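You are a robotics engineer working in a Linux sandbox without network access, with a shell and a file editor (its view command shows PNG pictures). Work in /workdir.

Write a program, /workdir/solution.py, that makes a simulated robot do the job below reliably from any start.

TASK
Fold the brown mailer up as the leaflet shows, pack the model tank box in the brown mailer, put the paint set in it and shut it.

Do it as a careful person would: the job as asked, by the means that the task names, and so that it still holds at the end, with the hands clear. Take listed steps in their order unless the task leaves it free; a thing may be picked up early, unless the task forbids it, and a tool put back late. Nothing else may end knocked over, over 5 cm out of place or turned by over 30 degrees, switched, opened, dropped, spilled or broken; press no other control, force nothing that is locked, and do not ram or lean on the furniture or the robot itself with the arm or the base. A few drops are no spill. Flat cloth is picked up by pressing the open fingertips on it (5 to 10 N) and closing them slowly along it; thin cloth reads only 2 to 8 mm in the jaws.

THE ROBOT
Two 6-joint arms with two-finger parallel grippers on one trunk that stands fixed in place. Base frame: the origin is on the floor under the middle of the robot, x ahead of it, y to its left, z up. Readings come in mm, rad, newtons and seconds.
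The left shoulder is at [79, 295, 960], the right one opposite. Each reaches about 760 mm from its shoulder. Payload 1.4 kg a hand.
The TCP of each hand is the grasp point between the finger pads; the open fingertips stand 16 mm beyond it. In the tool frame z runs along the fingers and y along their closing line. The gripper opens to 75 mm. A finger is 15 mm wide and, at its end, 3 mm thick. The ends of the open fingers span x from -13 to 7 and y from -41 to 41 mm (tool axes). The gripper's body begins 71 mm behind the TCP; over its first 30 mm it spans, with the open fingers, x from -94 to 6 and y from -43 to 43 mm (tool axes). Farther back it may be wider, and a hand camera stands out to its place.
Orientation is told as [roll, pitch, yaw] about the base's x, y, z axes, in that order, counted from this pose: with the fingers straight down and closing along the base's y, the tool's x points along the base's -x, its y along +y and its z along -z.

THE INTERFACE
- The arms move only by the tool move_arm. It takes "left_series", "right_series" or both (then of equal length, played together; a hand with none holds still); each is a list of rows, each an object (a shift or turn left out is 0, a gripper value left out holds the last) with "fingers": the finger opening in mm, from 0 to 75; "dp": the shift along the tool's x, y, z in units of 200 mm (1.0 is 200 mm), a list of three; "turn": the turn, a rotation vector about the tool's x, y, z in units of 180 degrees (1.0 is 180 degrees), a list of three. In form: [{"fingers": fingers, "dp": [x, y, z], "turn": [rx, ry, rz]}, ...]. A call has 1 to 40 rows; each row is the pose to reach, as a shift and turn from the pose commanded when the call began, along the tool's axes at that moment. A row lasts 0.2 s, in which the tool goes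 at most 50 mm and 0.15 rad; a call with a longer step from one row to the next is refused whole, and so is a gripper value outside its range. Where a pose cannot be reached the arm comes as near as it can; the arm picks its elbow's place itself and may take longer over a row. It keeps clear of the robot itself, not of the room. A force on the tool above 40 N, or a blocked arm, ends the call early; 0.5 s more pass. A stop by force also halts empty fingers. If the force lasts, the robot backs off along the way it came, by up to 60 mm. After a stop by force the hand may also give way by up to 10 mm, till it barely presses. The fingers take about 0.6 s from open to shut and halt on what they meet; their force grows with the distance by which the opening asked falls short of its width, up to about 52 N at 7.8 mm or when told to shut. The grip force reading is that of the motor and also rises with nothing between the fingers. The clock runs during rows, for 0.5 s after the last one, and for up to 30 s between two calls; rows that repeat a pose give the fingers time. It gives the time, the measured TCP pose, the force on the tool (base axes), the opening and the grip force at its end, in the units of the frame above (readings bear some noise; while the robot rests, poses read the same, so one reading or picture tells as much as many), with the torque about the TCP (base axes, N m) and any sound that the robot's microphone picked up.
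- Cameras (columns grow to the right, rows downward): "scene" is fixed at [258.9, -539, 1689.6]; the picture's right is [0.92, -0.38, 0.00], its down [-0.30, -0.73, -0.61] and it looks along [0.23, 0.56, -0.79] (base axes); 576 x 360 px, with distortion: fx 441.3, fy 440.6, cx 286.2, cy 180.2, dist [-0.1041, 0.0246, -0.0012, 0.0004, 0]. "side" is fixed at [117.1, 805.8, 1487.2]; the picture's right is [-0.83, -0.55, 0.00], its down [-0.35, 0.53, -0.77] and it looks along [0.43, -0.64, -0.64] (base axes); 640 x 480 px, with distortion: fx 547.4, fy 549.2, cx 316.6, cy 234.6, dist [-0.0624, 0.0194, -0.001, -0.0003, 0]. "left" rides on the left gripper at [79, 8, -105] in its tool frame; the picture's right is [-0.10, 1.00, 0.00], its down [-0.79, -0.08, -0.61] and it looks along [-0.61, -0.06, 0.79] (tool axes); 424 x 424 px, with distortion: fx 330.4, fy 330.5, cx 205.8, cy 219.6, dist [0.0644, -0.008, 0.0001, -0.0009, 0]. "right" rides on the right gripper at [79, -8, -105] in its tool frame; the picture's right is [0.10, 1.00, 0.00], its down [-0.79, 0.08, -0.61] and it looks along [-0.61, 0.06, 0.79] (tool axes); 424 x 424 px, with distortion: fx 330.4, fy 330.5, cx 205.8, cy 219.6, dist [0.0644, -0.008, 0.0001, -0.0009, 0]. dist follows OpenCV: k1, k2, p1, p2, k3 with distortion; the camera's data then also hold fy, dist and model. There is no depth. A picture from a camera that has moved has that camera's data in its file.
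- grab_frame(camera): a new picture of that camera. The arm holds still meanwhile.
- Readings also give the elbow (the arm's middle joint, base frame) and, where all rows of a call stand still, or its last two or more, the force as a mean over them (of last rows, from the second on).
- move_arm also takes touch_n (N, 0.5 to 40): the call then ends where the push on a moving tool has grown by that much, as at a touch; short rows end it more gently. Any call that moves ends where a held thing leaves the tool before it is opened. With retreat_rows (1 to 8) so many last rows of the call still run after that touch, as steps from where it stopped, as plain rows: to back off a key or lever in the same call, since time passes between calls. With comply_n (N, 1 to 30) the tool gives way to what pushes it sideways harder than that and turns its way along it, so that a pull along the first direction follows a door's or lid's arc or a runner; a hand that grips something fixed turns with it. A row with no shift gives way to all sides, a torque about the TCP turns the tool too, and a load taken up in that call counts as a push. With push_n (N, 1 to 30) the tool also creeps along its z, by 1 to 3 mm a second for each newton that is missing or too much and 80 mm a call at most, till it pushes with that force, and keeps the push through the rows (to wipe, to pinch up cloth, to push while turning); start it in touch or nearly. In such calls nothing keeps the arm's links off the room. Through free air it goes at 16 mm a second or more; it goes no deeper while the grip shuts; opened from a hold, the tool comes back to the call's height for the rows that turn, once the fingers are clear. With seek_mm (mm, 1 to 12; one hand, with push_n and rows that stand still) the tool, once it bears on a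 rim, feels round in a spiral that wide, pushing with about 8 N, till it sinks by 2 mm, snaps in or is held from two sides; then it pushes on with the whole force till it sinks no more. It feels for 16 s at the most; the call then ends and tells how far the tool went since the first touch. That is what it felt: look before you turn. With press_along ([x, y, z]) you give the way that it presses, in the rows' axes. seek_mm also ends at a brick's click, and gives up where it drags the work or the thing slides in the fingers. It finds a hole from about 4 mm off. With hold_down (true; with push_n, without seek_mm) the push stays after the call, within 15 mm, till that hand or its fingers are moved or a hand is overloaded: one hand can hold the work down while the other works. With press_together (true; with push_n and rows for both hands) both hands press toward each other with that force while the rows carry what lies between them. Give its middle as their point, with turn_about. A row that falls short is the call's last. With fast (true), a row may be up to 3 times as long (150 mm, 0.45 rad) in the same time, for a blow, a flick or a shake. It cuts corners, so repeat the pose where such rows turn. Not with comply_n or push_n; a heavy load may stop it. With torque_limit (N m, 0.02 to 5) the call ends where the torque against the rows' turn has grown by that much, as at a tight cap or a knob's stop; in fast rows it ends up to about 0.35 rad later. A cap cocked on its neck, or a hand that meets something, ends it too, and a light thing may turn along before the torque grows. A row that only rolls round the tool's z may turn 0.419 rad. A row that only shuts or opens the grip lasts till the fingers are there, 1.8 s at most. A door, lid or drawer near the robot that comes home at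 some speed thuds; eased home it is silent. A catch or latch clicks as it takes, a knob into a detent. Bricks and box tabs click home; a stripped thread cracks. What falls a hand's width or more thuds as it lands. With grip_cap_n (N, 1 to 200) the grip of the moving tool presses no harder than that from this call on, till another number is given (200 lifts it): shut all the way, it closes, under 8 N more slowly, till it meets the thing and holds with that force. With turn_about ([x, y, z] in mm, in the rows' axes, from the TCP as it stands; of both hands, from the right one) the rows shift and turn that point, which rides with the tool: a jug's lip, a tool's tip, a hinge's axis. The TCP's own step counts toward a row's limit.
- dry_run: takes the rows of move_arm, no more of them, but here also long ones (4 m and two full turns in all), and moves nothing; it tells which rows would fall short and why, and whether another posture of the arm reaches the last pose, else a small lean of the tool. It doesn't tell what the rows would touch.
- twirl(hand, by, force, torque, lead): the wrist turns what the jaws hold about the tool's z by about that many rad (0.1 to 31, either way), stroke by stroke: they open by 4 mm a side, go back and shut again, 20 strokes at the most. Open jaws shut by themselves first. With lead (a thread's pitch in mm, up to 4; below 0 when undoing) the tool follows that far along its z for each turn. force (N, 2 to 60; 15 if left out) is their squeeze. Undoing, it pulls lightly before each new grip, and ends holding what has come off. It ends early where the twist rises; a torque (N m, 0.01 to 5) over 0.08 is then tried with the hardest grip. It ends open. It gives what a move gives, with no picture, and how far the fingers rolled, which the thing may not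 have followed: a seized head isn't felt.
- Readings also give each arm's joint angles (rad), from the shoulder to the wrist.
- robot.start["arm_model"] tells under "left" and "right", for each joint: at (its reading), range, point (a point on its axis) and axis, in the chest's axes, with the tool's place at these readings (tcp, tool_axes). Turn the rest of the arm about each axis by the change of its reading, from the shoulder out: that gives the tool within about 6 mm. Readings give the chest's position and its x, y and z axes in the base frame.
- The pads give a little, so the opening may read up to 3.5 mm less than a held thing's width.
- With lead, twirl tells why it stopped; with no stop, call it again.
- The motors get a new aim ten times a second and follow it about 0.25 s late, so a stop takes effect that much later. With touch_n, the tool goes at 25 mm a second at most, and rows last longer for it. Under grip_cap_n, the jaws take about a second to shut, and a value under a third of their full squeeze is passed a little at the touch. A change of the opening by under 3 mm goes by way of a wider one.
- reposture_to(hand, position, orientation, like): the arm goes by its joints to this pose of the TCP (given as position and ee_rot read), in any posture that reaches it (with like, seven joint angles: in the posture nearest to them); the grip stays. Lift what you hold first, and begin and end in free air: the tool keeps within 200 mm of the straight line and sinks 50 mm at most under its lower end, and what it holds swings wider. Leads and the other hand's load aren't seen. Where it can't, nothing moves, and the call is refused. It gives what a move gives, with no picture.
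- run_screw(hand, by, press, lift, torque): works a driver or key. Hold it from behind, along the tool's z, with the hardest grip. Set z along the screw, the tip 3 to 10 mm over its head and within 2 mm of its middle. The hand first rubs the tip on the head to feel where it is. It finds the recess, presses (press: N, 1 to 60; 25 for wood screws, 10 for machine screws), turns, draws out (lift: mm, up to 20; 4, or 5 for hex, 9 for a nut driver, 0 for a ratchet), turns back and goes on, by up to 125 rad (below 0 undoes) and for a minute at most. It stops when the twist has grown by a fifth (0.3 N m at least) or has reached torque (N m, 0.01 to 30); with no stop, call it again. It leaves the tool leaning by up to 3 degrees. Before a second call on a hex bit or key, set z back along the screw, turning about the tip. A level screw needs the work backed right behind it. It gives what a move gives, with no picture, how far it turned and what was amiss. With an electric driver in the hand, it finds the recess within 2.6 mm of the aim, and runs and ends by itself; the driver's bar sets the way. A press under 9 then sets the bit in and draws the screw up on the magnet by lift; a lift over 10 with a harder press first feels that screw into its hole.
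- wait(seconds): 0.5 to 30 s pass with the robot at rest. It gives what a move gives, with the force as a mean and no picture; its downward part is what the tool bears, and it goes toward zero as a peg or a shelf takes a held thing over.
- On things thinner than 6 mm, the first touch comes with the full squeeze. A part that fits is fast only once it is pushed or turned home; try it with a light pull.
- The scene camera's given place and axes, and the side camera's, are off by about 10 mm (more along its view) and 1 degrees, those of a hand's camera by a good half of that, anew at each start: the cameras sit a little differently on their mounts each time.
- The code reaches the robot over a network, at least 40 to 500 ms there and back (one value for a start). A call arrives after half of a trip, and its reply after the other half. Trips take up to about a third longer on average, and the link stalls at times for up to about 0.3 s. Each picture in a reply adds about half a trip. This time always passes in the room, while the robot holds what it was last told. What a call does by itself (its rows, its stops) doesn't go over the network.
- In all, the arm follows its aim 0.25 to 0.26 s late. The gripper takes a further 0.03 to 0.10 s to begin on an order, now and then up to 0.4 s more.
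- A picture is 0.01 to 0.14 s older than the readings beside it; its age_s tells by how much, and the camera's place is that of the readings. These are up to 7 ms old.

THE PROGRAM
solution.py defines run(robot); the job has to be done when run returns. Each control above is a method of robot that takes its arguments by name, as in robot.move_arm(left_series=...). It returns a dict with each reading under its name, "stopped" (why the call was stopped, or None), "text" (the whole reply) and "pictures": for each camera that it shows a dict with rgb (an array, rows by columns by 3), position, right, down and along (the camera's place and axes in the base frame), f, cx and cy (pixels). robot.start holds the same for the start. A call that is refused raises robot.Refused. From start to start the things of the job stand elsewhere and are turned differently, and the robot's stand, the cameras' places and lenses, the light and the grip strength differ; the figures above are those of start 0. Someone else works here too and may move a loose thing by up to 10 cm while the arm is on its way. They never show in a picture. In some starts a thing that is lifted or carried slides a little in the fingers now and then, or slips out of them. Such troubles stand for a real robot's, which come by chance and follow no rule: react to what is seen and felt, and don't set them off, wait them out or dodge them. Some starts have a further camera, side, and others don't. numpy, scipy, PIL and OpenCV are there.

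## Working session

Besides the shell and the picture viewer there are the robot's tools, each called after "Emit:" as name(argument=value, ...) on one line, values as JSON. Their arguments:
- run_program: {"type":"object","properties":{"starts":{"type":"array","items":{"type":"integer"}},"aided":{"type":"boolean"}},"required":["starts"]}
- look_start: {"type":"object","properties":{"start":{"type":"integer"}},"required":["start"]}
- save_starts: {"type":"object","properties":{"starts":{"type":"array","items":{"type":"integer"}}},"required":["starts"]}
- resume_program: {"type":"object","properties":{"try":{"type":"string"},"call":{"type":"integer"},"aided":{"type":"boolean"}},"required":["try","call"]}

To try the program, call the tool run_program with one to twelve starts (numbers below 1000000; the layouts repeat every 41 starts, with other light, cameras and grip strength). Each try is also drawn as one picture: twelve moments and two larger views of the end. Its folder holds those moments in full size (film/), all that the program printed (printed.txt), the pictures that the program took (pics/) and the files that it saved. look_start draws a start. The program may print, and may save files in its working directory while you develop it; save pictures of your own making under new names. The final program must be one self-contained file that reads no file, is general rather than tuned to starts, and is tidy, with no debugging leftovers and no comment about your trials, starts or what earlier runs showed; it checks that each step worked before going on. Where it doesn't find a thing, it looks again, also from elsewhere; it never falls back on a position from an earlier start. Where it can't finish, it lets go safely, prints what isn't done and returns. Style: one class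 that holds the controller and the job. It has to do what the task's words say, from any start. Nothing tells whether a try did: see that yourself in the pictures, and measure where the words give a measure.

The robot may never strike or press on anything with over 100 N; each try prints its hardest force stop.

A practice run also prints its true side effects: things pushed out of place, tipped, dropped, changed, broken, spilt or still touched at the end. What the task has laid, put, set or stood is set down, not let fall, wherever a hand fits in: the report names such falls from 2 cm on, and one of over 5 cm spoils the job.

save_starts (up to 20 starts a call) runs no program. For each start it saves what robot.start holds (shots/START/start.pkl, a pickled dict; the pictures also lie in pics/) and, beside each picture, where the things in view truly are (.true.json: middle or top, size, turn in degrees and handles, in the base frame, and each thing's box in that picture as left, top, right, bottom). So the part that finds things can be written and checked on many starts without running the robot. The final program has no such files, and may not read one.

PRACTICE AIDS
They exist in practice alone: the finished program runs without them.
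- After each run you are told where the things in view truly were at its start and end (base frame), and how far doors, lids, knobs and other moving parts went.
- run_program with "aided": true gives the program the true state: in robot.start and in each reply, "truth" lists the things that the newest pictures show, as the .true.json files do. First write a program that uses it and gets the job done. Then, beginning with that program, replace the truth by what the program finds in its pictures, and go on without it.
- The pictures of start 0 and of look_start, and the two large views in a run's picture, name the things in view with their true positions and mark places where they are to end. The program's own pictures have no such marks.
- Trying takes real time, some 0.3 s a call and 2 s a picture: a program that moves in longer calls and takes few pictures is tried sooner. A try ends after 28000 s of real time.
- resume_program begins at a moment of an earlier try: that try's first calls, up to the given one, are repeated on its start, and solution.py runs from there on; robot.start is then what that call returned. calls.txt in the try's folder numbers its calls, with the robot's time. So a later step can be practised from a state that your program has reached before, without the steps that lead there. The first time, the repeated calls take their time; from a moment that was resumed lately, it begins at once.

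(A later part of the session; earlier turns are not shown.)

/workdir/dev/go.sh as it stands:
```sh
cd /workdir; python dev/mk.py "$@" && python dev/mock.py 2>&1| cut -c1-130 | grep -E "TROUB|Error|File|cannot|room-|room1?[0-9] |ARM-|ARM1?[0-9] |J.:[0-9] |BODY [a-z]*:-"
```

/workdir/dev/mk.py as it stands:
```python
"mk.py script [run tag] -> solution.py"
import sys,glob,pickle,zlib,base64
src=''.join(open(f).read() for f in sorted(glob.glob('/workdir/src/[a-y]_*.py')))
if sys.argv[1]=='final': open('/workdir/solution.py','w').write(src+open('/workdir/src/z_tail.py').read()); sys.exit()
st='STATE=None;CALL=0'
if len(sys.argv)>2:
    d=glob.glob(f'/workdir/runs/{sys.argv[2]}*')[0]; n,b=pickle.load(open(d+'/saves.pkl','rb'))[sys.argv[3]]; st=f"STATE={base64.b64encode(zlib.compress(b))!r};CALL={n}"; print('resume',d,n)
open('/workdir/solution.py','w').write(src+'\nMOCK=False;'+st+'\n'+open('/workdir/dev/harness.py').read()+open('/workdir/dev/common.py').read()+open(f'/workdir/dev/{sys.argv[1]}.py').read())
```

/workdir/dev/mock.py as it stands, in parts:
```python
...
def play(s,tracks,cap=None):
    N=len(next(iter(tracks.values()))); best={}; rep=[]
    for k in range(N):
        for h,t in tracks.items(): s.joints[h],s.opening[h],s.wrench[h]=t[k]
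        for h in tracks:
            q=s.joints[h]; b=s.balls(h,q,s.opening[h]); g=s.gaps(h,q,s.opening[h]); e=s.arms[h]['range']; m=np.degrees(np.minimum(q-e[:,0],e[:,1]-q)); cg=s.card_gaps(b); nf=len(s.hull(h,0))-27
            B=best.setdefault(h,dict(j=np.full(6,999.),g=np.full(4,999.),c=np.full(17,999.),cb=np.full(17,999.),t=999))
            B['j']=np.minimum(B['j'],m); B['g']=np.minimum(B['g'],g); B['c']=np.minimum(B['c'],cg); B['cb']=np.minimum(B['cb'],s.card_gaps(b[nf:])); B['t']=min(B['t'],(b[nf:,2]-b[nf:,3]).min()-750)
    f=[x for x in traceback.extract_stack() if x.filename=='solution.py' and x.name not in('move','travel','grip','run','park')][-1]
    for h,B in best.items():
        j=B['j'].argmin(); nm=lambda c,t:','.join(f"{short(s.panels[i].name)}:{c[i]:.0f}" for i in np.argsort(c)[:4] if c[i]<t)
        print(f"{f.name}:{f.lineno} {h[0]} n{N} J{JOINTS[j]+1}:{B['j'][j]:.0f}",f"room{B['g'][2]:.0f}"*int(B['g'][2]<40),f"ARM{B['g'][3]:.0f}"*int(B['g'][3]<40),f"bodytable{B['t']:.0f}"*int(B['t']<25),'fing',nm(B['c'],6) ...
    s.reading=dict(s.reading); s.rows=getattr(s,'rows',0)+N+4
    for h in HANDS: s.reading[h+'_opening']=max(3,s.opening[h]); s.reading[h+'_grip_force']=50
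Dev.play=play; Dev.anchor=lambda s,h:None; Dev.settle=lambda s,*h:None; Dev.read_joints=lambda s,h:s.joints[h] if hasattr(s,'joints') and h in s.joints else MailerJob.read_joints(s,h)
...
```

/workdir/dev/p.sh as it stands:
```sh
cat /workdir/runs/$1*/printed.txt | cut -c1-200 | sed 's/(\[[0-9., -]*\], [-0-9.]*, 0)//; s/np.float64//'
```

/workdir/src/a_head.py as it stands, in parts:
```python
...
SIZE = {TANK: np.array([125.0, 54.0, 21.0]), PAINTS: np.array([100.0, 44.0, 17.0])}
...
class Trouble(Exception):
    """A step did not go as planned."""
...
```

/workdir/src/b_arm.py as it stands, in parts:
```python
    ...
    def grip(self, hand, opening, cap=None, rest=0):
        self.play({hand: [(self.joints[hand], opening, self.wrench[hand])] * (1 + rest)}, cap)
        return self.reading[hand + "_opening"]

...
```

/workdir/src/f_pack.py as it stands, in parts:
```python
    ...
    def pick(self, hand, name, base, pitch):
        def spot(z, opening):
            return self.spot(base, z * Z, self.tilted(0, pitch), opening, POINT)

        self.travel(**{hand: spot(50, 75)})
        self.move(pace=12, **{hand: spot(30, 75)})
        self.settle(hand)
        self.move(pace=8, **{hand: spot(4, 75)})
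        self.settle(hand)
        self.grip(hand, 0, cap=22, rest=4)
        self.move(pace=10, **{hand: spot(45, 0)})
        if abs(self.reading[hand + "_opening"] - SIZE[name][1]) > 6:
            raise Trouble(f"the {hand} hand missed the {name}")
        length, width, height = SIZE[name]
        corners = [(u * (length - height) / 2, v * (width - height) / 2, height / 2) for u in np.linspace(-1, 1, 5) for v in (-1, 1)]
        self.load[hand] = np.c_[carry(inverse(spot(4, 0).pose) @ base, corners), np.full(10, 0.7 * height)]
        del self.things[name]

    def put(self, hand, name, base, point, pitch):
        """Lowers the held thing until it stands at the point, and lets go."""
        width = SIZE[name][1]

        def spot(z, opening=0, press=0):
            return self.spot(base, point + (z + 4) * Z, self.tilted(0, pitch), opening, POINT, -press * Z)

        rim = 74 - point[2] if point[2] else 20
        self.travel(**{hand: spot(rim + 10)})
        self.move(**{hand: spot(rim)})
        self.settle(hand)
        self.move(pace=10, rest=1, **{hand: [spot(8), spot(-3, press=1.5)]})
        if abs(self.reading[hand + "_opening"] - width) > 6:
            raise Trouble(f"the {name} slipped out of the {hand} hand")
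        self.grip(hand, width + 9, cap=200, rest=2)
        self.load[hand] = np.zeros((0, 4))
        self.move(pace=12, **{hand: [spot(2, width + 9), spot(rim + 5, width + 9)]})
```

```bash
cd /workdir && python - <<'E'
s=open('src/f_pack.py').read()
s=s.replace('''        def spot(z, opening):
            return self.spot(base, z * Z''','''        length, width, height = SIZE[name]

        def spot(z, opening):
            return self.spot(base, z * Z''')
s=s.replace("self.grip(hand, 0, cap=22, rest=4)","self.grip(hand, width - 9, cap=22, rest=4)").replace("spot(45, 0)})","spot(45, width - 9)})")
s=s.replace('''- SIZE[name][1]) > 6:
            raise Trouble(f"the {hand} hand missed the {name}")
        length, width, height = SIZE[name]
''','''- width) > 6:
            raise Trouble(f"the {hand} hand missed the {name}")
''').replace("def spot(z, opening=0, press=0)","def spot(z, opening=width - 9, press=0)")
open('src/f_pack.py','w').write(s)
s=open('dev/mock.py').read()
s=s.replace("max(3,s.opening[h]);","max(3,s.opening[h])+8*(s.opening[h] in(45,35));")
open('dev/mock.py','w').write(s)
E
sh dev/go.sh t1; python dev/mock.py | cut -c1-140 | sed -n '/checkpoint sidel/,/checkpoint wingl/p' | grep -vE "^(set_down|leave|drop_front|check_grip|fold_wing)"
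```

```text
stroke_ear:926 l n4 J6:48 room18   fing lbe:0 
roll_side:954 l n3 J4:33 room10  bodytable24 fing  
roll_side:956 l n3 J4:31 room10  bodytable24 fing li:-0 
pick:1032 l n2 J4:45 room14   fing  
pick:1034 l n4 J4:43 room10   fing  
pick:1036 l n5 J4:43 room-2   fing  
pick:1037 l n5 J4:43 room-2   fing  
pack:1258 l n14 J5:3    fing  
carry_to:899 r n12 J7:21    fing tuck:-33,lid:-24,rw:-21,front:-2 | BODY tuck:-33,lid:-24,rw:-21
pick:1034 r n4 J4:45 room15  bodytable23 fing  
pick:1036 r n5 J4:46 room-2  bodytable23 fing  
pick:1037 r n5 J4:43 room-2   fing  
wings:1269 l n14 J5:3    fing  
== checkpoint sidel call 0
pack:1258 r n2 J5:22    fing  
hold_front:885 l n5 J4:52    fing  
hold_front:886 l n4 J4:46    fing front:4 
hold_front:889 l n3 J4:45    fing front:4 
hold_front:890 l n13 J4:45    fing front:-2 
carry_to:897 l n1 J4:50    fing front:-2 
carry_to:899 l n6 J4:46    fing li:-5,front:-4,lt:-4,lo:-3 
look:1189 l n7 J5:45    fing  
view_thing:994 l n14 J4:32    fing  
pick:1031 l n9 J4:34 room31   fing  
pick:1032 l n2 J4:45 room14   fing  
pick:1034 l n4 J4:43 room10   fing  
pick:1036 l n5 J4:43 room-2   fing  
pick:1037 l n5 J4:43 room-2   fing  
put:1052 l n24 J5:14    fing  
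put:1053 l n1 J5:52    fing  
put:1055 l n10 J5:53    fing base:-7 | BODY lid:12,lo:12,lt:12
put:1058 l n3 J5:65    fing base:-7,lid:3,front:5 | BODY lid:3,front:9,back:10,lo:12
put:1060 l n8 J5:51    fing lid:3,base:6,front:6 | BODY lid:13
look:1189 l n4 J5:31    fing  
== checkpoint putl call 0
pack:1258 l n14 J5:3    fing  
hold_front:885 r n10 J7:11    fing  
hold_front:886 r n5 J7:11    fing front:4 
hold_front:889 r n3 J7:11    fing front:4 
hold_front:890 r n13 J7:11    fing front:-2 
carry_to:897 r n1 J7:12    fing front:-2 
carry_to:899 r n12 J7:21    fing tuck:-33,lid:-24,rw:-21,front:-2 | BODY tuck:-33,lid:-24,rw:-21
look:1189 r n7 J5:46    fing  
view_thing:994 r n16 J5:32    fing  
pick:1031 r n9 J5:35 room36   fing  
pick:1032 r n2 J4:43 room20   fing  
pick:1034 r n4 J4:45 room15  bodytable23 fing  
pick:1036 r n5 J4:46 room-2  bodytable23 fing  
pick:1037 r n5 J4:43 room-2   fing  
put:1052 r n22 J5:22    fing  
put:1053 r n1 J4:52    fing  
put:1055 r n8 J4:49    fing  | BODY lid:14
put:1058 r n3 J4:49    fing  | BODY lid:9
put:1060 r n6 J4:49    fing  | BODY lid:14
look:1189 r n9 J5:34    fing lid:4,tuck:4 
== checkpoint putr call 0
hold_front:885 r n9 J5:40 room37   fing  
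hold_front:886 r n4 J4:41 room27   fing front:5 
hold_front:889 r n3 J4:40 room27   fing front:4 
hold_front:890 r n12 J4:40 room27   fing front:-2 
carry_to:897 r n1 J4:40    fing front:-2 
carry_to:899 r n8 J4:40    fing front:-5 
look:1189 l n7 J5:26    fing  
look:1189 l n16 J6:31    fing  
wings:1269 r n8 J5:22    fing  
== checkpoint wingl call 0
```

Emit:
run_program(starts=[6,61,56,44,53], aided=true)

```text
start 6: the program ran to its end; ended at 368 s after 203 calls; force stops 1, the hardest at 40 N; side effects: mailer is still touched; mailer front is still touched; picture: runs/066_start6/film.png
truly, at the start (base frame, mm): brown mailer middle [359.0, -21.0, 751.0], turned -83.0 degrees; model tank box middle [369.0, 354.0, 760.0], turned -59.0 degrees; brown mailer inside top [363.0, -20.0, 753.0], turned -83.0 degrees; paint set middle [631.0, -86.0, 758.0], turned -169.0 degrees; brown mailer left wall top middle [342.0, 131.0, 751.0], turned to -0.0 degrees (shut 90.0, open 0.0); brown mailer right front ear middle [292.0, -137.0, 751.0], turned to -0.0 degrees (shut 90.0, open 0.0); brown mailer left inner wall middle [338.0, 164.0, 751.0], turned to -0.0 degrees (shut 90.0, open 0.0); brown mailer left outer wall middle [346.0, 97.0, 751.0], turned to 0.0 degrees (shut 90.0, open 0.0); brown mailer right outer wall middle [373.0, -139.0, 751.0], turned to 0.0 degrees (shut 90.0, open 0.0); brown mailer left front ear middle [267.0, 77.0, 751.0], turned to -0.0 degrees (shut 90.0, open 0.0); brown mailer front wall middle [278.0, -30.0, 751.0], turned to 0.0 degrees (shut 90.0, open 0.0); brown mailer right wall top middle [377.0, -173.0, 751.0], turned to -0.0 degrees (shut 90.0, open 0.0); brown mailer right inner wall middle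 [381.0, -206.0, 751.0], turned to -0.0 degrees (shut 90.0, open 0.0); brown mailer left back ear middle [427.0, 95.0, 751.0], turned to 0.0 degrees (shut 90.0, open 0.0); brown mailer right back ear middle [452.0, -119.0, 751.0], turned to 0.0 degrees (shut 90.0, open 0.0); brown mailer back wall middle [441.0, -12.0, 751.0], turned to -0.0 degrees (shut 90.0, open 0.0)
truly, at the end (base frame, mm): brown mailer middle [374.0, -30.0, 751.0], turned -93.0 degrees; model tank box middle [369.0, 354.0, 760.0], turned -59.0 degrees; brown mailer inside top [378.0, -30.0, 753.0], turned -93.0 degrees; paint set middle [670.0, -129.0, 758.0], turned -146.0 degrees; brown mailer front wall middle [322.0, -28.0, 782.0], turned to 90.0 degrees (shut 90.0, open 0.0); brown mailer left front ear middle [327.0, 80.0, 781.0], turned to -0.0 degrees (shut 90.0, open 0.0); brown mailer right inner wall middle [369.0, -137.0, 817.0], turned to 67.4 degrees (shut 90.0, open 0.0); brown mailer right wall top middle [368.0, -162.0, 798.0], turned to 35.9 degrees (shut 90.0, open 0.0); brown mailer left outer wall middle [379.0, 89.0, 752.0], turned to 0.7 degrees (shut 90.0, open 0.0); brown mailer right lid wing middle [438.0, -132.0, 861.0], turned to 2.0 degrees (shut 90.0, open 0.0); brown mailer right front ear middle [341.0, -114.0, 781.0], turned to 88.7 degrees (shut 90.0, open 0.0); brown mailer right outer wall middle [369.0, -140.0, 773.0], turned to 45.2 degrees (shut 90.0, open 0.0); brown mailer right back ear middle [404.0, -118.0, 784.0], turned to 85.6 degrees (shut 90.0, open 0.0); brown mailer back wall middle [430.0, -33.0, 782.0], turned to 80.3 degrees (shut 90.0, open 0.0); brown mailer left wall top middle [381.0, 123.0, 752.0], turned to -0.3 degrees (shut 90.0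, open 0.0); brown mailer left back ear middle [440.0, 74.0, 779.0], turned to -12.4 degrees (shut 90.0, open 0.0)
truly, parts that move: brown mailer left wall top turns from 90 (shut) to 0 (open) degrees: -0 at the start, -0.4 to 1.6 on the way, -0.3 at the end; brown mailer right front ear turns from 90 (shut) to 0 (open) degrees: -0 at the start, -1 to 167.7 on the way, 88.7 at the end; brown mailer left inner wall turns from 90 (shut) to 0 (open) degrees: -0 at the start, -0 to 0.5 on the way, 0.3 at the end; brown mailer left outer wall turns from 90 (shut) to 0 (open) degrees: 0 at the start, 0 to 3 on the way, 0.7 at the end; brown mailer right outer wall turns from 90 (shut) to 0 (open) degrees: 0 at the start, 0 to 90.4 on the way, 45.2 at the end; brown mailer left front ear turns from 90 (shut) to 0 (open) degrees: -0 at the start, -0 to -0 on the way, -0 at the end; brown mailer front wall turns from 90 (shut) to 0 (open) degrees: 0 at the start, 0 to 130.1 on the way, 90 at the end; brown mailer right wall top turns from 90 (shut) to 0 (open) degrees: -0 at the start, -0.1 to 64.6 on the way, 35.9 at the end
bias [0.8 4.8]
[23 t38] LOOK bring x=380 y=-22 yaw=-86
[31 t51] LOOK bring x=385
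== checkpoint placed call 32
[42 t67] rest front=10
  TXT 45 stopped in row 5 (right hand): the force on the tool passed its limit at 40 N (the readings are from after the stop); the commanded pose is now the measured one
a move was cut short: stopped in row 5 (right hand): the force on the tool passed its limit at 40 N (the readings are from after the stop); the commanded pose is now the measured one
[48 t75] rest 
[56 t86] rest front=20
== checkpoint pried call 56
[76 t118] LOOK front front=66 x=364 y=-25 yaw=-100
== checkpoint front call 77
[91 t138] LOOK wing front=90 x=360 y=-27
[102 t158]  front=66 rw=28
  TXT 106 the left forearm leant on something, up to 4 N
[112 t181] LOOK wing back=34 y=-25 yaw=-102
== checkpoint lifted call 112
[125 t219] LOOK back lbe=-12 rbe=-12 rw=2 x=358
== checkpoint back call 125
[138 t236] LOOK sides front=89 back=77 x=375 y=-28 yaw=-91
== checkpoint heldr call 138
[146 t261] LOOK fold_ears back=75 rbe=56
[160 t291] LOOK sides back=65 rfe=89 rbe=86 x=373
== checkpoint earsr call 160
[164 t309] LOOK sides back=81
[186 t350] LOOK sides ro=50 rt=36 ri=68 y=-30 yaw=-93
[194 t359] LOOK sides ro=47
[201 t367] LOOK sides ro=45
TROUBLE need
  File "solution.py", line 1283, in script
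    front(d); wing(d); back(d); sides(d); pack(d); wings(d); shut(d)
                                ~~~~~^^^
  File "solution.py", line 1255, in sides
    d.need(MOCK or d.clicks>c); d.drop_front(OTHER[h]); d.park(OTHER[h]); d.save('side'+h[0])
    ~~~~~~^^^^^^^^^^^^^^^^^^^^
  File "solution.py", line 1195, in need
    if not ok: raise Trouble('need')
               ^^^^^^^^^^^^^^^^^^^^^

[203 t367] at trouble front=90 back=80 lbe=-12 rfe=89 rbe=86 ro=45 rt=36 ri=67 rw=2 x=374 y=-30 yaw=-93
real s 677

start 61: the program ran to its end; ended at 363 s after 187 calls; force stops 0; side effects: mailer front is still touched; picture: runs/066_start61/film.png
truly, at the start (base frame, mm): brown mailer middle [353.0, 33.0, 751.0], turned -95.0 degrees; model tank box middle [427.0, 425.0, 760.0], turned -105.0 degrees; brown mailer inside top [357.0, 32.0, 753.0], turned -95.0 degrees; paint set middle [647.0, -105.0, 758.0], turned 141.0 degrees; brown mailer right inner wall middle [336.0, -152.0, 751.0], turned to -0.0 degrees (shut 90.0, open 0.0); brown mailer right wall top middle [339.0, -119.0, 751.0], turned to -0.0 degrees (shut 90.0, open 0.0); brown mailer left inner wall middle [371.0, 218.0, 751.0], turned to -0.0 degrees (shut 90.0, open 0.0); brown mailer right outer wall middle [342.0, -86.0, 751.0], turned to -0.0 degrees (shut 90.0, open 0.0); brown mailer left wall top middle [368.0, 185.0, 751.0], turned to -0.0 degrees (shut 90.0, open 0.0); brown mailer right front ear middle [263.0, -67.0, 751.0], turned to -0.0 degrees (shut 90.0, open 0.0); brown mailer left front ear middle [283.0, 147.0, 751.0], turned to -0.0 degrees (shut 90.0, open 0.0); brown mailer right back ear middle [423.0, -82.0, 751.0], turned to 0.0 degrees (shut 90.0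, open 0.0); brown mailer left outer wall middle [365.0, 151.0, 751.0], turned to -0.0 degrees (shut 90.0, open 0.0)
truly, at the end (base frame, mm): brown mailer middle [377.0, 26.0, 751.0], turned -90.0 degrees; model tank box middle [427.0, 425.0, 760.0], turned -105.0 degrees; brown mailer inside top [381.0, 26.0, 753.0], turned -90.0 degrees; paint set middle [650.0, -135.0, 758.0], turned 160.0 degrees; brown mailer front wall middle [325.0, 26.0, 782.0], turned to 89.2 degrees (shut 90.0, open 0.0); brown mailer left front ear middle [325.0, 133.0, 781.0], turned to 0.0 degrees (shut 90.0, open 0.0); brown mailer right inner wall middle [376.0, -80.0, 817.0], turned to 64.6 degrees (shut 90.0, open 0.0); brown mailer right wall top middle [376.0, -105.0, 799.0], turned to 38.7 degrees (shut 90.0, open 0.0); brown mailer left outer wall middle [377.0, 145.0, 752.0], turned to 0.6 degrees (shut 90.0, open 0.0); brown mailer right lid wing middle [444.0, -74.0, 861.0], turned to 2.0 degrees (shut 90.0, open 0.0); brown mailer right front ear middle [347.0, -59.0, 781.0], turned to 88.9 degrees (shut 90.0, open 0.0); brown mailer right outer wall middle [376.0, -84.0, 774.0], turned to 46.2 degrees (shut 90.0, open 0.0); brown mailer right back ear middle [410.0, -59.0, 784.0], turned to 90.2 degrees (shut 90.0, open 0.0); brown mailer back wall middle [433.0, 25.0, 782.0], turned to 80.8 degrees (shut 90.0, open 0.0); brown mailer left wall top middle [378.0, 179.0, 752.0], turned to -0.3 degrees (shut 90.0, open 0.0); brown mailer left back ear middle [438.0, 132.0, 779.0], turned to -13.2 degrees (shut 90.0, open 0.0)
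truly, parts that move: brown mailer right inner wall turns from 90 (shut) to 0 (open) degrees: -0 at the start, -0 to 112.9 on the way, 64.6 at the end; brown mailer right wall top turns from 90 (shut) to 0 (open) degrees: -0 at the start, -0 to 69.7 on the way, 38.7 at the end; brown mailer left inner wall turns from 90 (shut) to 0 (open) degrees: -0 at the start, -0 to 0.4 on the way, 0.3 at the end; brown mailer right outer wall turns from 90 (shut) to 0 (open) degrees: -0 at the start, -0 to 90.4 on the way, 46.2 at the end; brown mailer left wall top turns from 90 (shut) to 0 (open) degrees: -0 at the start, -0.4 to 1.6 on the way, -0.3 at the end; brown mailer right front ear turns from 90 (shut) to 0 (open) degrees: -0 at the start, -1.2 to 167 on the way, 88.9 at the end; brown mailer left front ear turns from 90 (shut) to 0 (open) degrees: -0 at the start, -0 to -0 on the way, 0 at the end; brown mailer right back ear turns from 90 (shut) to 0 (open) degrees: 0 at the start, -29.6 to 172 on the way, 90.2 at the end
bias [1.4 3.5]
[24 t43] LOOK bring x=382 y=30 yaw=-91
== checkpoint placed call 25
[35 t59] rest front=9 x=389
[43 t71] rest front=18
== checkpoint pried call 43
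[63 t105] LOOK front front=66 x=363 y=25 yaw=-94
== checkpoint front call 64
[78 t126] LOOK wing front=90 x=358 y=29 yaw=-99
[88 t147]  front=66 rw=28
  TXT 92 the left forearm leant on something, up to 4 N
[98 t171] LOOK wing back=34 y=31 yaw=-101
== checkpoint lifted call 98
[111 t211] LOOK back lbe=-13 rbe=-13 rw=2 x=356
== checkpoint back call 111
[125 t230] LOOK sides front=89 back=78 x=375 y=28 yaw=-89
== checkpoint heldr call 125
[132 t254] LOOK fold_ears back=80 rbe=57
[145 t285] LOOK sides back=70 rfe=89 rbe=90
== checkpoint earsr call 145
[149 t302] LOOK sides back=82 x=373
[169 t343] LOOK sides back=80 rbe=88 ro=48 rt=39 ri=65 x=377 y=26
[177 t353] LOOK sides rbe=90
[185 t362] LOOK sides ro=46
TROUBLE need
  File "solution.py", line 1283, in script
    front(d); wing(d); back(d); sides(d); pack(d); wings(d); shut(d)
                                ~~~~~^^^
  File "solution.py", line 1255, in sides
    d.need(MOCK or d.clicks>c); d.drop_front(OTHER[h]); d.park(OTHER[h]); d.save('side'+h[0])
    ~~~~~~^^^^^^^^^^^^^^^^^^^^
  File "solution.py", line 1195, in need
    if not ok: raise Trouble('need')
               ^^^^^^^^^^^^^^^^^^^^^

[187 t362] at trouble front=89 back=81 lbe=-13 rfe=89 rbe=90 ro=46 rt=39 ri=65 rw=2 x=377 y=26 yaw=-90
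real s 648

start 56: the program ran to its end; ended at 181 s after 118 calls; force stops 0; side effects: mailer is still touched; mailer right dust is still touched; picture: runs/066_start56/film.png
truly, at the start (base frame, mm): brown mailer middle [352.0, -45.0, 751.0], turned -82.0 degrees; model tank box middle [354.0, 335.0, 760.0], turned 98.0 degrees; brown mailer inside top [356.0, -44.0, 753.0], turned -82.0 degrees; paint set middle [644.0, -171.0, 758.0], turned 157.0 degrees; brown mailer right front ear middle [288.0, -163.0, 751.0], turned to -0.0 degrees (shut 90.0, open 0.0); brown mailer right outer wall middle [370.0, -162.0, 751.0], turned to -0.0 degrees (shut 90.0, open 0.0); brown mailer front wall middle [271.0, -56.0, 751.0], turned to 0.0 degrees (shut 90.0, open 0.0); brown mailer right wall top middle [375.0, -196.0, 751.0], turned to -0.0 degrees (shut 90.0, open 0.0); brown mailer right inner wall middle [379.0, -228.0, 751.0], turned to -0.0 degrees (shut 90.0, open 0.0); brown mailer right back ear middle [448.0, -139.0, 751.0], turned to 0.0 degrees (shut 90.0, open 0.0); brown mailer back wall middle [433.0, -32.0, 751.0], turned to -0.0 degrees (shut 90.0, open 0.0); brown mailer left front ear middle [257.0, 50.0, 751.0], turned to -0.0 degrees (shut 90.0, open 0.0); brown mailer left outer wall middle [335.0, 73.0, 751.0], turned to -0.0 degrees (shut 90.0, open 0.0); brown mailer right lid wing middle [527.0, -119.0, 751.0], turned to 0.0 degrees (shut 90.0, open 0.0); brown mailer left back ear middle [416.0, 74.0, 751.0], turned to 0.0 degrees (shut 90.0, open 0.0); brown mailer left wall top middle [330.0, 107.0, 751.0], turned to -0.0 degrees (shut 90.0, open 0.0)
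truly, at the end (base frame, mm): brown mailer middle [358.0, -54.0, 751.0], turned -105.0 degrees; model tank box middle [354.0, 335.0, 760.0], turned 98.0 degrees; brown mailer inside top [361.0, -55.0, 753.0], turned -105.0 degrees; paint set middle [653.0, -199.0, 758.0], turned 179.0 degrees; brown mailer right lid wing middle [463.0, -185.0, 824.0], turned to 5.7 degrees (shut 90.0, open 0.0); brown mailer left outer wall middle [389.0, 61.0, 752.0], turned to 0.9 degrees (shut 90.0, open 0.0); brown mailer front wall middle [296.0, -37.0, 779.0], turned to 65.7 degrees (shut 90.0, open 0.0); brown mailer left front ear middle [324.0, 66.0, 778.0], turned to -0.1 degrees (shut 90.0, open 0.0); brown mailer right back ear middle [401.0, -177.0, 770.0], turned to 1.1 degrees (shut 90.0, open 0.0); brown mailer back wall middle [430.0, -74.0, 771.0], turned to 38.8 degrees (shut 90.0, open 0.0); brown mailer left back ear middle [457.0, 31.0, 770.0], turned to 1.3 degrees (shut 90.0, open 0.0); brown mailer left wall top middle [397.0, 94.0, 753.0], turned to 0.9 degrees (shut 90.0, open 0.0); brown mailer lid middle [490.0, -90.0, 822.0], turned to 1.2 degrees (shut 90.0, open 0.0); brown mailer left inner wall middle [406.0, 125.0, 754.0], turned to -0.0 degrees (shut 90.0, open 0.0); brown mailer tuck flap middle [547.0, -105.0, 871.0], turned to -1.4 degrees (shut 90.0, open 0.0); brown mailer right outer wall middle [327.0, -169.0, 752.0], turned to 0.0 degrees (shut 90.0, open 0.0)
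truly, parts that move: brown mailer right front ear turns from 90 (shut) to 0 (open) degrees: -0 at the start, -0 to -0 on the way, 0 at the end; brown mailer right outer wall turns from 90 (shut) to 0 (open) degrees: -0 at the start, -0 to 2.6 on the way, 0 at the end; brown mailer front wall turns from 90 (shut) to 0 (open) degrees: 0 at the start, 0 to 130.8 on the way, 65.7 at the end; brown mailer right wall top turns from 90 (shut) to 0 (open) degrees: -0 at the start, -0 to -0 on the way, -0 at the end; brown mailer right inner wall turns from 90 (shut) to 0 (open) degrees: -0 at the start, -0 to -0 on the way, -0 at the end; brown mailer right back ear turns from 90 (shut) to 0 (open) degrees: 0 at the start, 0 to 2.4 on the way, 1.1 at the end; brown mailer back wall turns from 90 (shut) to 0 (open) degrees: -0 at the start, -0.3 to 74.2 on the way, 38.8 at the end; brown mailer left front ear turns from 90 (shut) to 0 (open) degrees: -0 at the start, -0.1 to -0 on the way, -0.1 at the end
bias [1.9 7.7]
[23 t38] LOOK bring x=376 y=-51 yaw=-82
[31 t51] LOOK bring x=384 yaw=-85
== checkpoint placed call 32
[41 t64] rest x=381
[49 t75] rest front=6 x=387
[57 t85] rest front=8 x=393 y=-49
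[65 t96] rest front=15
== checkpoint pried call 65
[84 t127] LOOK front front=66 x=361 y=-36 yaw=-99
== checkpoint front call 85
[99 t146] LOOK wing front=89 x=359 y=-55 yaw=-103
[110 t165]  front=66 rw=27 x=361
  TXT 114 the left forearm leant on something, up to 4 N
  TXT 116 right hand out of reach, approached as far as the arm can: row 1 (row 1: the arm can't take that pose from this posture; short by 0.0 mm and 0.052 rad)
TROUBLE a move was cut short: a pose was out of reach
  File "solution.py", line 1283, in script
    front(d); wing(d); back(d); sides(d); pack(d); wings(d); shut(d)
              ~~~~^^^
  File "solution.py", line 1242, in wing
    d.lift_back(); d.look('right'); d.save('lifted')
    ~~~~~~~~~~~^^
  File "solution.py", line 837, in lift_back
    self.grip("right", 30, cap=200, rest=2)
    ~~~~~~~~~^^^^^^^^^^^^^^^^^^^^^^^^^^^^^^

[118 t181] at trouble front=66 back=39 rw=6 x=358 y=-54 yaw=-105
real s 301

start 44: the program ran to its end; ended at 405 s after 215 calls; force stops 0; side effects: mailer is still touched; mailer front is still touched; picture: runs/066_start44/film.png
truly, at the start (base frame, mm): brown mailer middle [349.0, -78.0, 751.0], turned -59.0 degrees; model tank box middle [423.0, 310.0, 760.0], turned -158.0 degrees; brown mailer inside top [353.0, -76.0, 753.0], turned -59.0 degrees; paint set middle [614.0, -260.0, 758.0], turned -13.0 degrees; brown mailer left inner wall middle [255.0, 82.0, 751.0], turned to -0.0 degrees (shut 90.0, open 0.0); brown mailer left wall top middle [271.0, 53.0, 751.0], turned to -0.0 degrees (shut 90.0, open 0.0); brown mailer left back ear middle [364.0, 55.0, 751.0], turned to 0.0 degrees (shut 90.0, open 0.0); brown mailer left outer wall middle [289.0, 24.0, 751.0], turned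 to -0.0 degrees (shut 90.0, open 0.0); brown mailer left lid wing middle [438.0, 90.0, 751.0], turned to 0.0 degrees (shut 90.0, open 0.0); brown mailer left front ear middle [225.0, -27.0, 751.0], turned to -0.0 degrees (shut 90.0, open 0.0); brown mailer back wall middle [420.0, -36.0, 751.0], turned to -0.0 degrees (shut 90.0, open 0.0); brown mailer lid middle [489.0, 5.0, 751.0], turned to -0.0 degrees (shut 90.0, open 0.0); brown mailer front wall middle [279.0, -120.0, 751.0], turned to 0.0 degrees (shut 90.0, open 0.0); brown mailer tuck flap middle [555.0, 44.0, 751.0], turned to -0.0 degrees (shut 90.0, open 0.0); brown mailer right front ear middle [335.0, -212.0, 751.0], turned to -0.0 degrees (shut 90.0, open 0.0); brown mailer right back ear middle [473.0, -130.0, 751.0], turned to 0.0 degrees (shut 90.0, open 0.0)
truly, at the end (base frame, mm): brown mailer middle [388.0, -74.0, 751.0], turned -91.0 degrees; model tank box middle [423.0, 310.0, 760.0], turned -158.0 degrees; brown mailer inside top [392.0, -74.0, 753.0], turned -91.0 degrees; paint set middle [614.0, -260.0, 758.0], turned -13.0 degrees; brown mailer front wall middle [336.0, -73.0, 782.0], turned to 89.5 degrees (shut 90.0, open 0.0); brown mailer left front ear middle [338.0, 34.0, 781.0], turned to -0.0 degrees (shut 90.0, open 0.0); brown mailer right inner wall middle [386.0, -181.0, 817.0], turned to 66.6 degrees (shut 90.0, open 0.0); brown mailer right wall top middle [385.0, -206.0, 799.0], turned to 36.8 degrees (shut 90.0, open 0.0); brown mailer left outer wall middle [390.0, 45.0, 752.0], turned to 0.7 degrees (shut 90.0, open 0.0); brown mailer right lid wing middle [455.0, -175.0, 861.0], turned to 2.2 degrees (shut 90.0, open 0.0); brown mailer right front ear middle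 [357.0, -159.0, 781.0], turned to 89.4 degrees (shut 90.0, open 0.0); brown mailer right outer wall middle [386.0, -184.0, 773.0], turned to 45.5 degrees (shut 90.0, open 0.0); brown mailer right back ear middle [420.0, -161.0, 784.0], turned to 87.5 degrees (shut 90.0, open 0.0); brown mailer back wall middle [444.0, -75.0, 782.0], turned to 80.1 degrees (shut 90.0, open 0.0); brown mailer left wall top middle [390.0, 79.0, 752.0], turned to -0.3 degrees (shut 90.0, open 0.0); brown mailer left back ear middle [450.0, 32.0, 779.0], turned to -11.2 degrees (shut 90.0, open 0.0)
truly, parts that move: brown mailer left inner wall turns from 90 (shut) to 0 (open) degrees: -0 at the start, -0 to 0.4 on the way, 0.3 at the end; brown mailer left wall top turns from 90 (shut) to 0 (open) degrees: -0 at the start, -0.4 to 2.2 on the way, -0.3 at the end; brown mailer left back ear turns from 90 (shut) to 0 (open) degrees: 0 at the start, -26.4 to 2 on the way, -11.2 at the end; brown mailer left outer wall turns from 90 (shut) to 0 (open) degrees: -0 at the start, -0 to 3 on the way, 0.7 at the end; brown mailer left lid wing turns from 90 (shut) to 0 (open) degrees: 0 at the start, 0 to 1.2 on the way, 1.2 at the end; brown mailer left front ear turns from 90 (shut) to 0 (open) degrees: -0 at the start, -0 to -0 on the way, -0 at the end; brown mailer back wall turns from 90 (shut) to 0 (open) degrees: -0 at the start, -0.2 to 148.8 on the way, 80.1 at the end; brown mailer lid turns from 90 (shut) to 0 (open) degrees: -0 at the start, -0 to 10.7 on the way, 0.9 at the end
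bias [-7.7 -3.1]
[24 t44] LOOK bring x=372 y=-79 yaw=-62
[32 t59] LOOK bring x=383 y=-76 yaw=-67
== checkpoint placed call 33
[42 t75] rest front=7 x=385
[52 t88] rest front=12 x=392 y=-72
[60 t99] rest front=16 x=395
[68 t111] rest front=20 x=397 y=-69
== checkpoint pried call 68
[87 t144] LOOK front front=66 x=372 y=-71 yaw=-101
== checkpoint front call 88
[102 t166] LOOK wing front=89 x=370 y=-73
[113 t186]  front=66 rw=26 x=374 y=-69
[123 t210] LOOK wing back=36
== checkpoint lifted call 123
[136 t249] LOOK back lbe=-11 rbe=-11 rw=2
== checkpoint back call 136
[150 t268] LOOK sides front=89 back=76 x=385 y=-75 yaw=-92
== checkpoint heldr call 150
[158 t293] LOOK fold_ears back=78 rbe=56
[171 t324] LOOK sides back=70 rfe=90 rbe=87
== checkpoint earsr call 171
[175 t342] LOOK sides back=81
[198 t385] LOOK sides back=80 ro=48 rt=37 ri=67 x=388
[205 t394] LOOK sides ro=46
[213 t404] LOOK sides 
TROUBLE need
  File "solution.py", line 1283, in script
    front(d); wing(d); back(d); sides(d); pack(d); wings(d); shut(d)
                                ~~~~~^^^
  File "solution.py", line 1255, in sides
    d.need(MOCK or d.clicks>c); d.drop_front(OTHER[h]); d.park(OTHER[h]); d.save('side'+h[0])
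    ~~~~~~^^^^^^^^^^^^^^^^^^^^
  File "solution.py", line 1195, in need
    if not ok: raise Trouble('need')
               ^^^^^^^^^^^^^^^^^^^^^

[215 t404] at trouble front=90 back=80 lbe=-11 rfe=89 rbe=88 ro=46 rt=37 ri=67 rw=2 x=388 y=-74 yaw=-91
real s 714

start 53: the program ran to its end; ended at 863 s after 460 calls; force stops 0; side effects: mailer flap is still touched; picture: runs/066_start53/film.png
truly, at the start (base frame, mm): brown mailer middle [363.0, -13.0, 751.0], turned -88.0 degrees; model tank box middle [434.0, 338.0, 760.0], turned 78.0 degrees; brown mailer inside top [367.0, -13.0, 753.0], turned -88.0 degrees; paint set middle [593.0, -220.0, 758.0], turned 4.0 degrees; brown mailer left wall top middle [357.0, 140.0, 751.0], turned to -0.0 degrees (shut 90.0, open 0.0); brown mailer left front ear middle [278.0, 91.0, 751.0], turned to -0.0 degrees (shut 90.0, open 0.0); brown mailer left inner wall middle [356.0, 173.0, 751.0], turned to -0.0 degrees (shut 90.0, open 0.0); brown mailer left outer wall middle [358.0, 106.0, 751.0], turned to -0.0 degrees (shut 90.0, open 0.0); brown mailer left back ear middle [439.0, 98.0, 751.0], turned to 0.0 degrees (shut 90.0, open 0.0); brown mailer front wall middle [282.0, -16.0, 751.0], turned to 0.0 degrees (shut 90.0, open 0.0); brown mailer back wall middle [445.0, -10.0, 751.0], turned to -0.0 degrees (shut 90.0, open 0.0); brown mailer left lid wing middle [522.0, 92.0, 751.0], turned to 0.0 degrees (shut 90.0, open 0.0); brown mailer right front ear middle [287.0, -124.0, 751.0], turned to -0.0 degrees (shut 90.0, open 0.0); brown mailer lid middle [525.0, -7.0, 751.0], turned to -0.0 degrees (shut 90.0, open 0.0); brown mailer right outer wall middle [368.0, -132.0, 751.0],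 turned to -0.0 degrees (shut 90.0, open 0.0); brown mailer right back ear middle [448.0, -117.0, 751.0], turned to 0.0 degrees (shut 90.0, open 0.0)
truly, at the end (base frame, mm): brown mailer middle [344.0, -12.0, 751.0], turned -104.0 degrees; model tank box middle [348.0, -13.0, 763.0], turned -105.0 degrees; brown mailer inside top [348.0, -13.0, 753.0], turned -104.0 degrees; paint set middle [345.0, -13.0, 782.0], turned 75.0 degrees; brown mailer left wall top middle [364.0, 71.0, 813.0], turned to 81.0 degrees (shut 90.0, open 0.0); brown mailer lid middle [385.0, -22.0, 862.0], turned to 10.5 degrees (shut 90.0, open 0.0); brown mailer left lid wing middle [382.0, 57.0, 857.0], turned to 92.5 degrees (shut 90.0, open 0.0); brown mailer left outer wall middle [365.0, 74.0, 782.0], turned to 89.6 degrees (shut 90.0, open 0.0); brown mailer left inner wall middle [363.0, 67.0, 784.0], turned to 98.2 degrees (shut 90.0, open 0.0); brown mailer tuck flap middle [352.0, -14.0, 921.0], turned to 56.9 degrees (shut 90.0, open 0.0); brown mailer right lid wing middle [345.0, -91.0, 858.0], turned to 91.3 degrees (shut 90.0, open 0.0); brown mailer left front ear middle [336.0, 78.0, 781.0], turned to 89.5 degrees (shut 90.0, open 0.0); brown mailer left back ear middle [392.0, 64.0, 780.0], turned to 89.5 degrees (shut 90.0, open 0.0); brown mailer right wall top middle [324.0, -95.0, 813.0], turned to 78.1 degrees (shut 90.0, open 0.0); brown mailer back wall middle [394.0, -24.0, 782.0], turned to 90.2 degrees (shut 90.0, open 0.0); brown mailer right inner wall middle [324.0, -91.0, 784.0], turned to 101.1 degrees (shut 90.0, open 0.0)
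truly, parts that move: brown mailer left wall top turns from 90 (shut) to 0 (open) degrees: -0 at the start, -0.5 to 88.2 on the way, 81 at the end; brown mailer left front ear turns from 90 (shut) to 0 (open) degrees: -0 at the start, -1.4 to 167.4 on the way, 89.5 at the end; brown mailer left inner wall turns from 90 (shut) to 0 (open) degrees: -0 at the start, -0 to 111.7 on the way, 98.2 at the end; brown mailer left outer wall turns from 90 (shut) to 0 (open) degrees: -0 at the start, -0 to 90.4 on the way, 89.6 at the end; brown mailer left back ear turns from 90 (shut) to 0 (open) degrees: 0 at the start, -29.6 to 172 on the way, 89.5 at the end; brown mailer front wall turns from 90 (shut) to 0 (open) degrees: 0 at the start, 0 to 130.2 on the way, 90.1 at the end; brown mailer back wall turns from 90 (shut) to 0 (open) degrees: -0 at the start, -0.3 to 150.2 on the way, 90.2 at the end; brown mailer left lid wing turns from 90 (shut) to 0 (open) degrees: 0 at the start, 0 to 172 on the way, 92.5 at the end
hut lid=1
[411 t803] bend_tuck:1104.1 r(23,73,197) m(2,0,1) F(-1,4,3) g39.8/0 
[416 t809] bend_tuck:1110.3 r(22,89,183) m(1,-4,1) F(-1,2,8) g2.1/54 lid=-16 tuck=44
[418 t812] bend_tuck:1110.6 r(21,82,162) m(0,1,-1) F(0,-0,7) g2.1/54 lid=-24 tuck=95
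[420 t814] bend_tuck:1110.8 r(22,80,156) m(0,1,0) F(1,1,7) g2.1/54 tuck=106
[422 t816] bend_tuck:1111.2 r(21,48,184) m(-0,2,1) F(1,0,0) g2.1/54 lid=-1 tuck=60
[425 t820] bend_tuck:1113.1 r(21,9,215) m(-1,-1,1) F(-2,3,-1) g36.0/0 lid=-7 tuck=56
[427 t824] LOOK shut 
== checkpoint tuck call 427
[432 t833] shut_lid:1133.1 r(22,76,187) m(2,0,-2) F(-1,3,0) g70.1/0 tuck=54
[434 t835] shut_lid:1133.2 r(22,61,172) m(2,0,-8) F(-3,5,0) g70.1/0 
[436 t837] shut_lid:1133.3 r(26,54,153) m(5,4,-14) F(-3,4,0) g70.1/0 
[438 t839] shut_lid:1133.4 r(26,53,141) m(5,14,-12) F(-2,6,0) g60.2/0 lid=-5
[440 t841] shut_lid:1133.5 r(25,45,127) m(5,17,-12) F(-2,3,2) g52.2/0 back=86 lid=-3
[442 t843] shut_lid:1133.6 r(26,32,124) m(5,22,-1) F(-2,3,2) g45.2/0 back=91 lid=2 tuck=57
[444 t845] shut_lid:1133.7 r(26,15,116) m(5,21,6) F(0,4,0) g42.4/1 lid=19
[446 t847] shut_lid:1133.8 r(24,0,100) m(3,15,8) F(2,1,3) g42.4/1 lid=36
[448 t850] shut_lid:1135.1 r(22,-5,104) m(2,22,12) F(4,0,6) g47.5/10 lid=30 tuck=36 x=375
[450 t852] shut_lid:1135.2 r(20,-3,107) m(-1,31,16) F(3,0,7) g54.7/10 lid=21 tuck=39 x=373 yaw=-100
[452 t855] shut_lid:1135.3 r(18,2,96) m(-2,39,15) F(3,1,10) g55.7/14 lid=14 tuck=65 rt=78 ri=101 x=370 yaw=-102
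[454 t856] shut_lid:1135.4 r(17,0,93) m(-3,39,20) F(4,2,16) g57.8/15 tuck=67 y=-12
[456 t858] shut_lid:1135.5 r(20,-2,91) m(-0,36,17) F(2,2,21) g57.7/15 
  TXT 457 stopped in row 7 (right hand): the held thing left the tool; the commanded pose is now the measured one
  TXT 458 stopped in row 1 (right hand): the held thing left the tool; the commanded pose is now the measured one
TROUBLE a move was cut short: stopped in row 1 (right hand): the held thing left the tool; the commanded pose is now the measured one
  File "solution.py", line 1283, in script
    front(d); wing(d); back(d); sides(d); pack(d); wings(d); shut(d)
                                                             ~~~~^^^
  File "solution.py", line 1273, in shut
    d.shut_lid('right'); d.look('right')
    ~~~~~~~~~~^^^^^^^^^
  File "solution.py", line 1136, in shut_lid
    self.lift_off(hand, 50)
    ~~~~~~~~~~~~~^^^^^^^^^^

[460 t862] at trouble back=90 lid=10 tuck=57 lfe=90 lbe=90 lo=90 lt=81 li=98 lw=92 rt=78 ri=101 rw=91 x=344 y=-12 yaw=-104
real s 1456
```

```bash
cd /workdir; sh dev/p.sh 066_start53 | sed -n '1,62p' | cut -c1-150; ls runs/066_start53/pics | tail -20
```

```text
bias [1.1 2.7]
[23 t44] LOOK bring x=380 y=-12 yaw=-89
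== checkpoint placed call 24
[34 t62] rest front=7 x=387
[44 t76] rest front=11 x=390
[54 t92] rest front=23
== checkpoint pried call 54
[73 t126] LOOK front front=68 x=364 yaw=-100
== checkpoint front call 74
[88 t149] LOOK wing front=90 x=360 y=-16
[99 t170]  front=68 rw=26 y=-14
[109 t195] LOOK wing back=36 y=-12 yaw=-102
== checkpoint lifted call 109
[122 t237] LOOK back lbe=-14 rbe=-14 rw=2
== checkpoint back call 122
[136 t258] LOOK sides front=89 back=78 x=376 y=-18 yaw=-91
== checkpoint heldr call 136
[144 t285] LOOK fold_ears back=76 rbe=57
[157 t317] LOOK sides back=72 rfe=90 rbe=90 x=374
== checkpoint earsr call 157
[161 t335] LOOK sides back=83
[184 t381] LOOK sides ro=90 rt=78 ri=101 x=377
  TXT 189 heard: click
[192 t392] LOOK sides rt=80 ri=100
== checkpoint sider call 196
[208 t418] LOOK sides x=373 y=-14
== checkpoint heldl call 208
[215 t446] LOOK fold_ears lbe=57
[228 t478] LOOK sides lfe=89 lbe=91 x=371
== checkpoint earsl call 228
  TXT 240 heard: click
[250 t523] LOOK sides lo=90 lt=81 li=99 y=-19 yaw=-93
== checkpoint sidel call 254
[270 t557] LOOK pack x=384 y=-9 yaw=-52
thing model tank box 
[290 t597] LOOK pack front=88
in box model tank box [-1.  1. 12.] -1.0 0
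in box paint set [295.  35.   7.] 56.0 0
== checkpoint putl call 290
[308 t631] LOOK pack front=90 y=-14 yaw=-131
thing paint set 
[326 t666] LOOK pack y=-12
in box model tank box [-1.  2. 12.] -1.0 0
in box paint set [-1. -2. 31.] -1.0 0
== checkpoint putr call 326
[340 t688] LOOK wings x=373 yaw=-83
[343 t694] fold_wing:1077.1 l(122,110,111) m(0,-2,-2) F(1,-1,1) g53.8/0 
[347 t699] fold_wing:1080.3 l(120,67,115) m(1,-2,-0) F(1,5,0) g53.7/0 back=91 lw=12
[349 t702] fold_wing:1080.6 l(84,48,115) m(1,-1,-4) F(3,-1,-1) g53.8/0 lid=2 lw=82 y=-14
[351 t705] fold_wing:1081.3 l(28,42,113) m(-5,-8,1) F(1,-2,1) g39.9/0 lid=-2 lw=147
[353 t708] fold_wing:1082.1 l(29,62,111) m(-4,-8,-1) F(0,-1,3) g10.3/11 back=82 lid=4 lw=172
[355 t710] fold_wing:1083.3 l(59,39,114) m(-2,0,1) F(-2,2,-1) g62.0/1 lw=93
[357 t713] fold_wing:1083.4 l(111,37,112) m(1,-2,-0) F(-1,1,-2) g62.0/0 
[359 t718] LOOK wings 
== checkpoint wingl call 363
[377 t747] LOOK wings x=378 yaw=-98
[380 t753] fold_wing:1077.1 r(123,110,112) m(1,-2,-1) F(0,1,2) g53.9/0 
[384 t758] fold_wing:1080.3 r(119,66,111) m(-0,-3,-3) F(2,3,-0) g54.0/0 back=90 rw=18
[386 t760] fold_wing:1080.6 r(84,51,118) m(1,2,-2) F(3,4,-2) g54.0/0 lid=1 rw=80
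[388 t764] fold_wing:1081.3 r(30,42,111) m(-3,-8,-1) F(2,-1,1) g40.3/1 lid=-2 rw=146
[390 t766] fold_wing:1082.1 r(29,61,110) m(-4,-8,-3) F(-1,-3,0) g17.3/1 back=82 lid=3 rw=171
[392 t769] fold_wing:1083.3 r(61,39,113) m(0,0,0) F(-1,3,-0) g61.6/0 rw=92
497_right.json
497_right.png
499_right.json
499_right.png
501_right.json
501_right.png
503_right.json
503_right.png
505_right.json
505_right.png
507_right.json
507_right.png
509_right.json
509_right.png
511_right.json
511_right.png
514_left.json
514_left.png
515_right.json
515_right.png
```

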